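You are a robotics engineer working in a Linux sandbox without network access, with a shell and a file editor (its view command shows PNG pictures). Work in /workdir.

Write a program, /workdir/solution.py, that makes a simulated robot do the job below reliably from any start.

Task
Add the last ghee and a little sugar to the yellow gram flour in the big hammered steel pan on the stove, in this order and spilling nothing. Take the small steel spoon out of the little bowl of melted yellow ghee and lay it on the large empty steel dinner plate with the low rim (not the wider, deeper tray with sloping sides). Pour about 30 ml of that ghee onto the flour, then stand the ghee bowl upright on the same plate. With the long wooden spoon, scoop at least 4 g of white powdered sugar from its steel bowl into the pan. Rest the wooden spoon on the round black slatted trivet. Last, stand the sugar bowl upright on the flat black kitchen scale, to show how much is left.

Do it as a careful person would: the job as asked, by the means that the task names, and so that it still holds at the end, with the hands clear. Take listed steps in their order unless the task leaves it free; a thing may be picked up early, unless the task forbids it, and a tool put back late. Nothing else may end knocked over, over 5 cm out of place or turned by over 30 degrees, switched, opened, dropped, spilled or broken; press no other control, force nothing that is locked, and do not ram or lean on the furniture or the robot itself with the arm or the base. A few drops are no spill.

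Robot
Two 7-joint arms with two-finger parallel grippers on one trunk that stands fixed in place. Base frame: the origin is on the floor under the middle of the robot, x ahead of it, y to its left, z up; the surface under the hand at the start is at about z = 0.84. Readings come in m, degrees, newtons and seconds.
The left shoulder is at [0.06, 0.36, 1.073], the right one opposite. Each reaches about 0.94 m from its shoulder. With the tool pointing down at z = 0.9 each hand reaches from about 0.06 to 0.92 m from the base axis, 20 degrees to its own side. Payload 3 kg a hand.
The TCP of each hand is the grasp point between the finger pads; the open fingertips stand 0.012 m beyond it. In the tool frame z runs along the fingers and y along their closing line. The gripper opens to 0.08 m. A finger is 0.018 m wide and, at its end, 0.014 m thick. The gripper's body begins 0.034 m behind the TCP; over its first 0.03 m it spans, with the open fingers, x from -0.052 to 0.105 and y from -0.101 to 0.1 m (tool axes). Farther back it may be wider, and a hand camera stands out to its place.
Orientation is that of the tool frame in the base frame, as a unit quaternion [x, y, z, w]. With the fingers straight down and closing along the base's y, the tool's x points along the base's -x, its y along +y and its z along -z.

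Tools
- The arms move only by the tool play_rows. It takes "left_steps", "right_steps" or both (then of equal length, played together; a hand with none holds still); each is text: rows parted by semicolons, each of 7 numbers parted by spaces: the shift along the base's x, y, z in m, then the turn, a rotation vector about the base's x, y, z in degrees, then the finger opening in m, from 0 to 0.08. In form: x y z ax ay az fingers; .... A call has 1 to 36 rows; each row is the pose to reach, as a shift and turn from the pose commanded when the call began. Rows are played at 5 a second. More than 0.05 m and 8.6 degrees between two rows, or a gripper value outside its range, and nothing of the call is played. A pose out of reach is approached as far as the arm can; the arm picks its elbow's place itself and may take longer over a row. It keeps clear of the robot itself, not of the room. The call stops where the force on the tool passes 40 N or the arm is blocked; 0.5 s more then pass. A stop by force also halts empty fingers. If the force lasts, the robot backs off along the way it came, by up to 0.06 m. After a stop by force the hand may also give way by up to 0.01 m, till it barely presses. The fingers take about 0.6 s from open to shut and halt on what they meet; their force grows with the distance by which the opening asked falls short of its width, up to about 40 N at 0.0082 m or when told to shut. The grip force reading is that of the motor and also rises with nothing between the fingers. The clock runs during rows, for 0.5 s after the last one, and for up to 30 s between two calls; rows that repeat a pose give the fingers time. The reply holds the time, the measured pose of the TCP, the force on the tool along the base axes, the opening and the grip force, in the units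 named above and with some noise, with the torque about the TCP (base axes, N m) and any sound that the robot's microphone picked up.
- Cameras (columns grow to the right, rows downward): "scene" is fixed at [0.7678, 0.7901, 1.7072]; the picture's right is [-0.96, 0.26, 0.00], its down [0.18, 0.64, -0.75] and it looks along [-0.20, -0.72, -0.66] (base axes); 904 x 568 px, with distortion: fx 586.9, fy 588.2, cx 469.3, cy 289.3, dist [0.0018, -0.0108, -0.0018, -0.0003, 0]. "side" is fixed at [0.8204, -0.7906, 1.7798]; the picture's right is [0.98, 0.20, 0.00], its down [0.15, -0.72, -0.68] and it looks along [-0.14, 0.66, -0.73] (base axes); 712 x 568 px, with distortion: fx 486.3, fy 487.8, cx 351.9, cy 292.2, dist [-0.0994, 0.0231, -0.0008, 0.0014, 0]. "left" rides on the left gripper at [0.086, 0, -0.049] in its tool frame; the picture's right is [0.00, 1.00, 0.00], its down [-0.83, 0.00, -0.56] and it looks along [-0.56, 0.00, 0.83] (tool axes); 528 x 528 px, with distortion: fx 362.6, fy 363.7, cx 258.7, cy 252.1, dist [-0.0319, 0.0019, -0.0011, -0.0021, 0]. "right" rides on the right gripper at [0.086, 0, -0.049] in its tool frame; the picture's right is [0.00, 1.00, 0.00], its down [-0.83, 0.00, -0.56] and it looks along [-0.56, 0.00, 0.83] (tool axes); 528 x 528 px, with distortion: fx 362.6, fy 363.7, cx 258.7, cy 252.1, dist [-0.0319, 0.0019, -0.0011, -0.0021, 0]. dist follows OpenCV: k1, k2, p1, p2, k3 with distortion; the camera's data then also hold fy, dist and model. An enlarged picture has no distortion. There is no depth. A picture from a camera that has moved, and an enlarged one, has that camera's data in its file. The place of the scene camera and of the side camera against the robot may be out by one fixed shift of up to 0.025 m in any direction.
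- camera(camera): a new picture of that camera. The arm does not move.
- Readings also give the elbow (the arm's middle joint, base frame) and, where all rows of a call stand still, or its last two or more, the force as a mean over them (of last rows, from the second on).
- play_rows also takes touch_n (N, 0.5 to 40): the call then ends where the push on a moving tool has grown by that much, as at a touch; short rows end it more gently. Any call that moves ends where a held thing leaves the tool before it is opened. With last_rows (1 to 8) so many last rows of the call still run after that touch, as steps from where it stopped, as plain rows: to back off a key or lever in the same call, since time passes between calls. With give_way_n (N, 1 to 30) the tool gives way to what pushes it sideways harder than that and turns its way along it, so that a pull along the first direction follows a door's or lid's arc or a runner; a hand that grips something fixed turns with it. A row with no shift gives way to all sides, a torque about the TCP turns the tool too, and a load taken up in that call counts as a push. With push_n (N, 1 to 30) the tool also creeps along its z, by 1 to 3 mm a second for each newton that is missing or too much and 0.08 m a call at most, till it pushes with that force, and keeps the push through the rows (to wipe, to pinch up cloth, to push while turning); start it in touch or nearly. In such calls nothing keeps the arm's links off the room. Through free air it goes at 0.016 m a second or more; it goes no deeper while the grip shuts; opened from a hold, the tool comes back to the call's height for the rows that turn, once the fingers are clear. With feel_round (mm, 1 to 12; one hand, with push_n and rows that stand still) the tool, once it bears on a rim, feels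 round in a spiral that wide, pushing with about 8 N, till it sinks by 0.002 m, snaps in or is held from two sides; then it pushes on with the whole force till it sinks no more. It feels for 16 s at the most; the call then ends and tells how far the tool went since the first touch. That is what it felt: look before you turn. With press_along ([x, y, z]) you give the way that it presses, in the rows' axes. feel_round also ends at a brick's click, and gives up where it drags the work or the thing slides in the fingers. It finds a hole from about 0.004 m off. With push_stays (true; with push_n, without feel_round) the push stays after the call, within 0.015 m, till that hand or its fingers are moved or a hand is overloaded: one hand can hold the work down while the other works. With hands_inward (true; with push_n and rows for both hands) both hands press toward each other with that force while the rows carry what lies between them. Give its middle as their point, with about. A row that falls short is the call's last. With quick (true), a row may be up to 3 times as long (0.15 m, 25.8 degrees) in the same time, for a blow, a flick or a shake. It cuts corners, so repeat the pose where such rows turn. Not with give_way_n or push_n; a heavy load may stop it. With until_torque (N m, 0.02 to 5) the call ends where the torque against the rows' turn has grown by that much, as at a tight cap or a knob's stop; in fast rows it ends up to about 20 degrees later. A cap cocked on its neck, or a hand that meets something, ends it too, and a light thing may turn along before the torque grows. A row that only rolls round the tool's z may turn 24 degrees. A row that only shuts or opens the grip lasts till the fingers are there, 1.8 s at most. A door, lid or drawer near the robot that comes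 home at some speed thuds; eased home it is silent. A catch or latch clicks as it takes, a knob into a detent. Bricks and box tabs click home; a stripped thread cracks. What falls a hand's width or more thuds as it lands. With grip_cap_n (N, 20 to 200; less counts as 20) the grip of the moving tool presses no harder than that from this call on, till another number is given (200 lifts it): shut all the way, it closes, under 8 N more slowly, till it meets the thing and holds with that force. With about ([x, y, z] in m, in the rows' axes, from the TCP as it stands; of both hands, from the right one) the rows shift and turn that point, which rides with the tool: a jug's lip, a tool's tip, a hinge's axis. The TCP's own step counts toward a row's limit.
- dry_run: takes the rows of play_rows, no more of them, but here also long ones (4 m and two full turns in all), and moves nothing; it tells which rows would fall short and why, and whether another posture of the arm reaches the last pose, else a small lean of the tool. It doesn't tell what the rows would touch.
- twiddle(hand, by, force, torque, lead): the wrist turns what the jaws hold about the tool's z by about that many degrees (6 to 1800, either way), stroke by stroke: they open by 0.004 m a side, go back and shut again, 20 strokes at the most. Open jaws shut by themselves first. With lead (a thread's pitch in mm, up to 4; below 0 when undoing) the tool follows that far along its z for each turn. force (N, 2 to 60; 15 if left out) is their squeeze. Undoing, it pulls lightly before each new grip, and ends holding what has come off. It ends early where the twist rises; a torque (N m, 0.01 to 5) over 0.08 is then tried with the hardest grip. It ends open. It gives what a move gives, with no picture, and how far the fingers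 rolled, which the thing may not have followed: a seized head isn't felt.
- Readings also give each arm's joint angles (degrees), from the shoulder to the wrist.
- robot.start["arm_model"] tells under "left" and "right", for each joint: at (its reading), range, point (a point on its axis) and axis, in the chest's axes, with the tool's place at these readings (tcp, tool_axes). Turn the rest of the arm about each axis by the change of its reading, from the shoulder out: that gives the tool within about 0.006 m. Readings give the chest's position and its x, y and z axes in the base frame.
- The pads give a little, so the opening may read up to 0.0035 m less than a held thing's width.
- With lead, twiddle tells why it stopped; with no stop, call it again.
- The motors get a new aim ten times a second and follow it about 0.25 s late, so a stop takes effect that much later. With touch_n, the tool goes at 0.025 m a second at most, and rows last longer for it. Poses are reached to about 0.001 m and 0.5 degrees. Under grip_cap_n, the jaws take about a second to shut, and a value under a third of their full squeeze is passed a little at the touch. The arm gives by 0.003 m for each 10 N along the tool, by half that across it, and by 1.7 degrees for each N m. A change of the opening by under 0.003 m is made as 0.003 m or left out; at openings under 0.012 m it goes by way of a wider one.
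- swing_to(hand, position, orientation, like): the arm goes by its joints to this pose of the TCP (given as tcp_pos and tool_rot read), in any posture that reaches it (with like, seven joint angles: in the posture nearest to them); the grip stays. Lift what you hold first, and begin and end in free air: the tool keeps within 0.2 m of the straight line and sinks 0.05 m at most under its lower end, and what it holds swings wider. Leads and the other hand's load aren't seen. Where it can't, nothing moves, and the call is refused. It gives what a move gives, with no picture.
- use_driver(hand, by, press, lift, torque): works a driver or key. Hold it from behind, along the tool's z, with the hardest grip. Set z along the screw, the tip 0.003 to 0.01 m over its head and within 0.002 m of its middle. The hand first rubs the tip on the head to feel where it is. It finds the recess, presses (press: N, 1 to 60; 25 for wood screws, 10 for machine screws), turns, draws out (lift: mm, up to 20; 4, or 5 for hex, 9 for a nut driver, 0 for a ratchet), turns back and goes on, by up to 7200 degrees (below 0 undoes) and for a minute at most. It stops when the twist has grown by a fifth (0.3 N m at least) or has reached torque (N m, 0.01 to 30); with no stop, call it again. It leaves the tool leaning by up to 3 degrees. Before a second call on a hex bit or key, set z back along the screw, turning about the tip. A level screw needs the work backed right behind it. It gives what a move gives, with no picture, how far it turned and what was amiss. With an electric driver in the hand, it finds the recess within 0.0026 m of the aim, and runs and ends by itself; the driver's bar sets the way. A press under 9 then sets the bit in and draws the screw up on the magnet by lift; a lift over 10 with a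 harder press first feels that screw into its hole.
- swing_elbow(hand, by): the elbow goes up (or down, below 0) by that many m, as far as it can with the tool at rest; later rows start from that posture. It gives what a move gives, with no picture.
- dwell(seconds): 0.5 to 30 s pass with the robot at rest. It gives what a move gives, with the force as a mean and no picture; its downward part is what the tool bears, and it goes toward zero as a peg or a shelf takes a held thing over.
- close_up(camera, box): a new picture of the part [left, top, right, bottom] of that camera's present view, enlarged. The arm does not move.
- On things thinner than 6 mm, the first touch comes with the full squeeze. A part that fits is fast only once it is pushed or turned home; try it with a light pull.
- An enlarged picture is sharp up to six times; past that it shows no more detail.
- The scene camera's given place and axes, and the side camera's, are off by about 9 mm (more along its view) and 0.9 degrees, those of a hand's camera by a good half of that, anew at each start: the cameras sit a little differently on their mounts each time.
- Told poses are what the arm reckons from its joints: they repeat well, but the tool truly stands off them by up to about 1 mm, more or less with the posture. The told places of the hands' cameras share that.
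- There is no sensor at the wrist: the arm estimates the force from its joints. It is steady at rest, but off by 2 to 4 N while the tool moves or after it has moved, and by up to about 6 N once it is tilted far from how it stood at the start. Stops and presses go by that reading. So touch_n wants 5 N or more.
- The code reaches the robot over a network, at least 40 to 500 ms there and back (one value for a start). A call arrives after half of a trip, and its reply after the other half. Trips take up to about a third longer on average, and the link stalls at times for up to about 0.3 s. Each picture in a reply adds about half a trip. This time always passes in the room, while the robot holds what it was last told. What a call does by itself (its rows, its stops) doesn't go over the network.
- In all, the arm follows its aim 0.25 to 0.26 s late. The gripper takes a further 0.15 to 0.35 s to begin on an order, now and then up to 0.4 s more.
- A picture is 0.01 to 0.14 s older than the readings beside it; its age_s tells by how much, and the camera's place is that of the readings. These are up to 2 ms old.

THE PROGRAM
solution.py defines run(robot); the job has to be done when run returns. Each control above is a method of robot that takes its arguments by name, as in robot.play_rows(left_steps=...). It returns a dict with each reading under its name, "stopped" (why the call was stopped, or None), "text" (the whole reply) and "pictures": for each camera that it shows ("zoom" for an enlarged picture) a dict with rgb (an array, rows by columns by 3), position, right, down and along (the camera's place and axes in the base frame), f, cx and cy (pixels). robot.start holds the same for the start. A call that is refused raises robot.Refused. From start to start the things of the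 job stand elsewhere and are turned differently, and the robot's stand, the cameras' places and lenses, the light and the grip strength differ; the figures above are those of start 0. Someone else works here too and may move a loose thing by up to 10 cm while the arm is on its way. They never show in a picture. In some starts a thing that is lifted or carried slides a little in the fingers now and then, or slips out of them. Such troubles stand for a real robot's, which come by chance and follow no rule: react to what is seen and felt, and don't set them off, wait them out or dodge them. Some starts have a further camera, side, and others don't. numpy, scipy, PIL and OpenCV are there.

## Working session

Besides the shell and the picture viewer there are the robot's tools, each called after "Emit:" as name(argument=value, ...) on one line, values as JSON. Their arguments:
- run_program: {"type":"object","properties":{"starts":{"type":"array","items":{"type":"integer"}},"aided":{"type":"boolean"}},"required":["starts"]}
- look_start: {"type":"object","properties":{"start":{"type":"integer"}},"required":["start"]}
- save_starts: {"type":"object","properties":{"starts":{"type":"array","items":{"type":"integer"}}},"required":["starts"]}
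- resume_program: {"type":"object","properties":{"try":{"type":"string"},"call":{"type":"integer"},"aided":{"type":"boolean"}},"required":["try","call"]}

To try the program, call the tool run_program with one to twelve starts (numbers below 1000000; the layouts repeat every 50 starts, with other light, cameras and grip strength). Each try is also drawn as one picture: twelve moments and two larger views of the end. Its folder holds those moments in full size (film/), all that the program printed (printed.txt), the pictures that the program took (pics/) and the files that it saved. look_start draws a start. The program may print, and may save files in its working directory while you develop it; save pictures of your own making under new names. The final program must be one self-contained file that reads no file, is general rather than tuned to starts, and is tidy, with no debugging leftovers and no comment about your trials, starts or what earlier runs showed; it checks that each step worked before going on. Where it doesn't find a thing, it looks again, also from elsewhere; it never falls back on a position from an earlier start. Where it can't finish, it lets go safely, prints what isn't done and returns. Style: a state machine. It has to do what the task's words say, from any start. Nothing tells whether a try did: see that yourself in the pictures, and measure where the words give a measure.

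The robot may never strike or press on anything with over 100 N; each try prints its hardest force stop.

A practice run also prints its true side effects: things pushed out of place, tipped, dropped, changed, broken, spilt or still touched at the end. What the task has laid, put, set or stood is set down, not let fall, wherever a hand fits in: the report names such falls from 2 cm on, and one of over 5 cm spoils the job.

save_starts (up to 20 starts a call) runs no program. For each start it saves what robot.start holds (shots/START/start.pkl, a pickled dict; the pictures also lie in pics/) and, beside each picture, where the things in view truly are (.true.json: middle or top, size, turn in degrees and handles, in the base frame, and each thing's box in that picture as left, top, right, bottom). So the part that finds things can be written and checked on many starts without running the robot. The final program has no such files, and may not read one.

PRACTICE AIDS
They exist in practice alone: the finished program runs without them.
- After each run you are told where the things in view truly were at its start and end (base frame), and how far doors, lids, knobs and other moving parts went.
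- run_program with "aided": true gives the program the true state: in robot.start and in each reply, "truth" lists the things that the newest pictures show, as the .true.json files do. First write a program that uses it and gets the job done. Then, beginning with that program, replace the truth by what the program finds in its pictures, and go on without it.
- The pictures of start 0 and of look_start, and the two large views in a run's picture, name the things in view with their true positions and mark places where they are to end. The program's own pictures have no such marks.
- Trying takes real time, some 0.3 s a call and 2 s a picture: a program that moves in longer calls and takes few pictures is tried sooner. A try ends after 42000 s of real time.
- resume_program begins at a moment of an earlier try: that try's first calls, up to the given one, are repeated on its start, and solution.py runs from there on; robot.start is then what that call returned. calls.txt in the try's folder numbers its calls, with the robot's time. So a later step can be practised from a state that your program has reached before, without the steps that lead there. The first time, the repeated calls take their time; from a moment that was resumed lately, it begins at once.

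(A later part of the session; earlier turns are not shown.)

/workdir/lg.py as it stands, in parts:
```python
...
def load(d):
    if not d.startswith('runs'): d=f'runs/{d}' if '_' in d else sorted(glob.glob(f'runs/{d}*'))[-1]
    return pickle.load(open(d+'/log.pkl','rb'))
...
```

View /workdir/tmp/m.jpg

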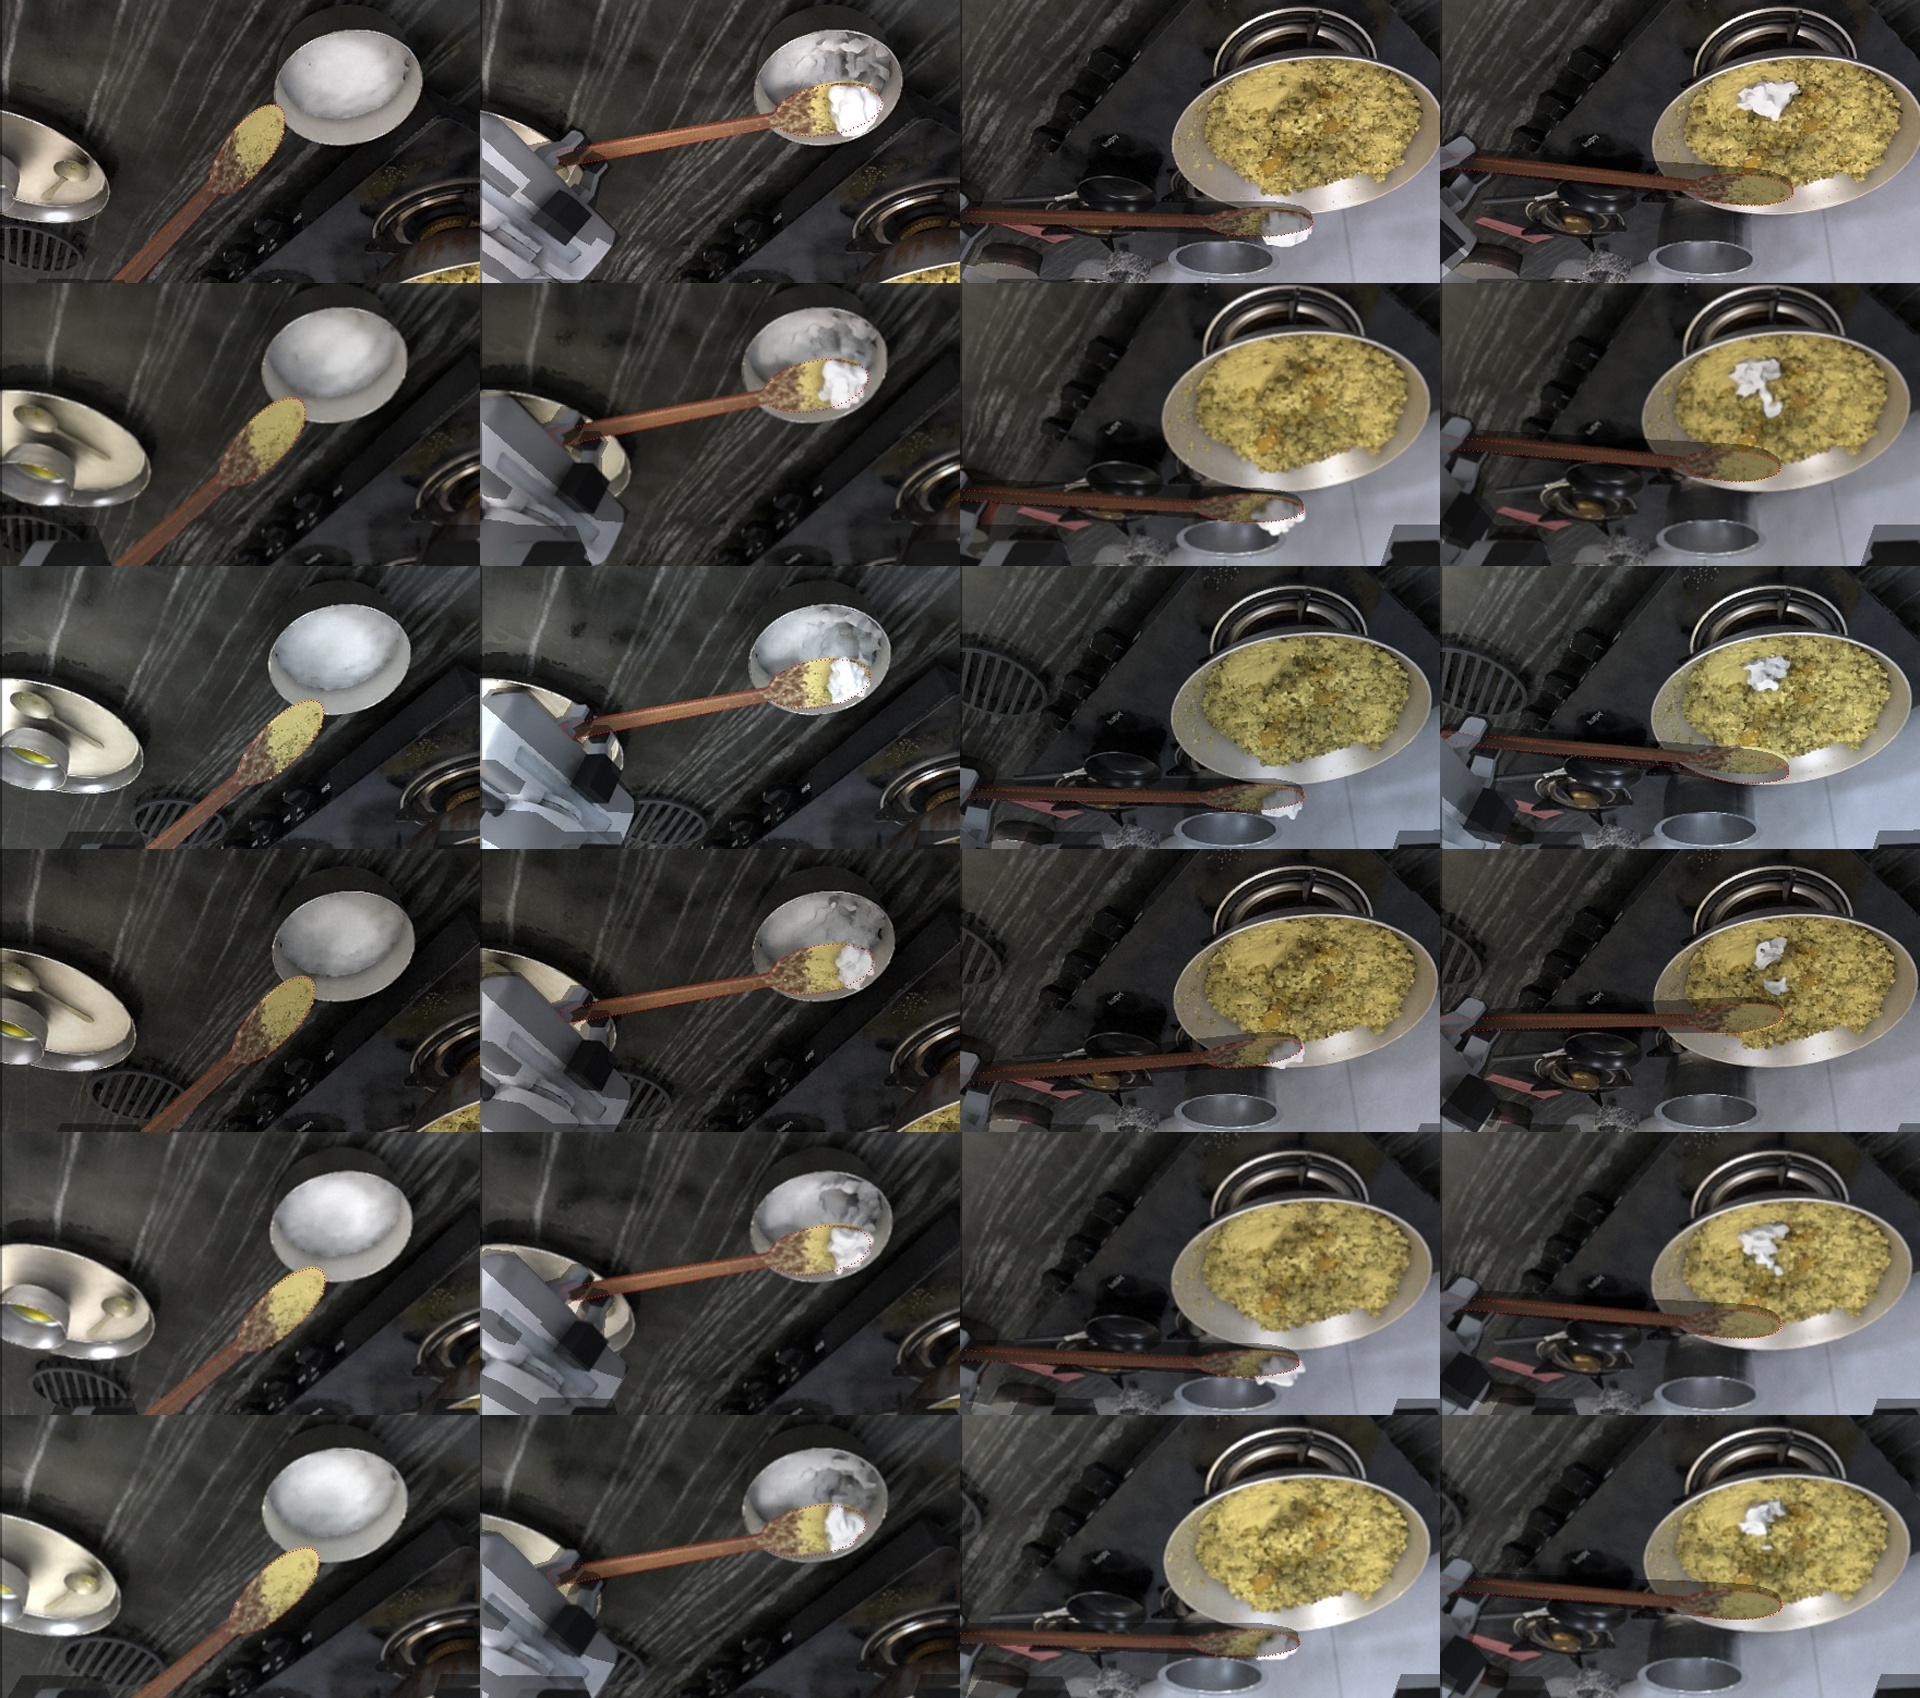

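```bash
cd /workdir; python3 - <<'E'
from lg import *
log=load('014_start12')
for e in log:
    if 'call' in e and e['reply'].get('stopped'):
        r=e['reply']; print(e['n'],e['stack'][-2:],r['stopped'][:230],r['left_contact_force'],r['right_contact_force'])
E
ls runs/014_start12; grep -n -i "force\| N" runs/014_start12/calls.txt | head -20
```

```text
44 ['place', 'set_down'] stopped in row 25 (right hand): the force on the tool changed by as much as was asked; the commanded pose now lies on the row's line, as far along as the tool got [-1.6, -0.1, 1.7] [-1.3, 0.4, 1.1]
46 ['place', 'set_down'] stopped in row 2 (right hand): the force on the tool passed its limit at 40 N (the readings are from after the stop); the commanded pose is now the measured one [-1.6, 0.2, 1.1] [-0.7, 0.4, 1.3]
102 ['place', 'set_down'] stopped in row 26 (left hand): the force on the tool changed by as much as was asked; the commanded pose now lies on the row's line, as far along as the tool got [-2.0, -0.9, 2.3] [-1.2, 0.8, 1.2]
104 ['place', 'set_down'] stopped in row 3 (left hand): the force on the tool changed by as much as was asked; the commanded pose now lies on the row's line, as far along as the tool got [-1.8, -0.7, 2.7] [-1.2, 0.8, 1.1]
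125 ['take', 'grasp'] stopped in row 4 (right hand): the held thing left the tool; the commanded pose is now the measured one [-0.7, -0.4, 0.5] [0.3, 0.4, -0.4]
202 ['place', 'set_down'] stopped in row 36 (right hand): the force on the tool changed by as much as was asked; the commanded pose now lies on the row's line, as far along as the tool got [-0.8, -1.2, 2.0] [-0.9, 1.6, 1.0]
238 ['place', 'set_down'] stopped in row 36 (left hand): the force on the tool changed by as much as was asked; the commanded pose now lies on the row's line, as far along as the tool got [-0.1, 0.1, -1.5] [-1.6, 0.3, 0.6]
calls.txt
film
film.png
log.pkl
pics
printed.txt
solution.py
```

```bash
cd /workdir; cat sim.py
```

```text
# offline planning check over the 50 layouts (no physics): costs and clearances of the chosen poses
from dev import *
import json
class Fake:
    start=pickle.load(open('shots/0/start.pkl','rb')); Refused=KeyError
def layout(s):
    T={}
    for f in glob.glob(f'shots/{s}/pics/*.true.json'):
        d=json.load(open(f))
        for t in (d if isinstance(d,list) else d.get('things',d)): T[t['name']]=t
    c=lambda n:np.array(T[TN[n]]['centre']); pan=c('pan'); sh=at_height(pan-[.95,.15,0],0)
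    P={'pan':Pose(at_height(pan,1.041)),'plate':Pose(at_height(c('plate'),.867)),'ghee bowl':Pose(at_height(c('ghee bowl'),.888)),'sugar bowl':Pose(at_height(c('sugar bowl'),.902)),
       'trivet':Pose(at_height(c('trivet'),.858),attitude(T['trivet']['yaw']+TRIV)),'scale':Pose(vec(.42,.39,.858)+sh),'wooden spoon':Pose(at_height(c('wooden spoon'),.8625),attitude(90,6)),'small spoon':Pose(vec(.613,-.069,.8794)+sh,attitude(40,28.3))}
    return P
TRIV=float(sys.argv[1]) if len(sys.argv)>1 else 0
def clutter(pan):
    pts=np.vstack([Outline([(-.32,-.61,.858),(-.32,-.78,.858)],[(-.345,-.73,.858),(-.285,-.73,.858)],spacing=.005).points,Outline(oval(.057),spacing=.005).points+(-.25,-.8,.97)])+at_height(pan,0)
    return cKDTree(np.vstack([pts-k*.005*Z for k in range(27)]))
if __name__=='__main__':
  for s in range(50):
    j=Job(Fake); j.places=layout(s); out=f'{s:2d}'; t0=time.time()
    def grasp(arm,name):
        global out
        room=j.room(name); o=OPENING[name]
        th,g,_=min(grips(name,j.places[name]),key=lambda w:j.cost(arm,room,w[0]@w[1],o)+w[2])
        out+=f' |{name[:2]} g{arm.strain(th@g):.1f}/{room.clearance(arm.solid(th@g,o))*1e3:.0f}'+(f' l{(g@Pose((0,0,0),DOWN)).pitch:.0f}' if 'woo' in name else '')
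        arm.load,arm.hold=name,g.inverse()
    def put(arm,spots,sup):
        global out
        room=j.room(None if sup=='plate' else sup); sp=j.best_spot(arm,spots,room); t=arm.tool_for(sp); sol=arm.solid(t,WIDTH[arm.load]+.014)
        out+=f' p{arm.strain(t):.1f},{arm.strain(t.shifted(.19*Z)):.1f}/{room.clearance(sol)*1e3:.0f} {((sp.p-j.places[sup].p)[:2]*1e3).round().astype(int)}y{sp.yaw:.0f}'
        if sup=='trivet': out+=f' c{clutter(j.places["pan"].p).query(sol)[0].min()*1e3:.0f}'
        j.places[arm.load]=sp; arm.load=None
    L,R=j.left,j.right
    grasp(R,'small spoon'); put(R,j.plate_spots('small spoon'),'plate')
    grasp(L,'ghee bowl'); out+=' pour%.1f'%max(L.strain(j.pouring(a)) for a in range(0,60,5)); put(L,j.plate_spots('ghee bowl'),'plate')
    grasp(R,'wooden spoon'); room=j.room('sugar bowl'); ow=bearing(j.places['sugar bowl'].p-R.shoulder)
    out+=' sc%.1f'%min(max(j.cost(R,room,t,.02) for t in j.scooping(y)) for y in ow+np.arange(-40,41,5)); put(R,j.trivet_spots(),'trivet')
    grasp(L,'sugar bowl'); put(L,[(lying('sugar bowl',middle_of('scale',j.places['scale']),.858,y),0) for y in range(0,360,10)],'scale')
    if len(sys.argv)<3 or s in map(int,sys.argv[2:]): print(out.replace('[ ','[').replace('  ',' ').replace('0.0','0'))
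```

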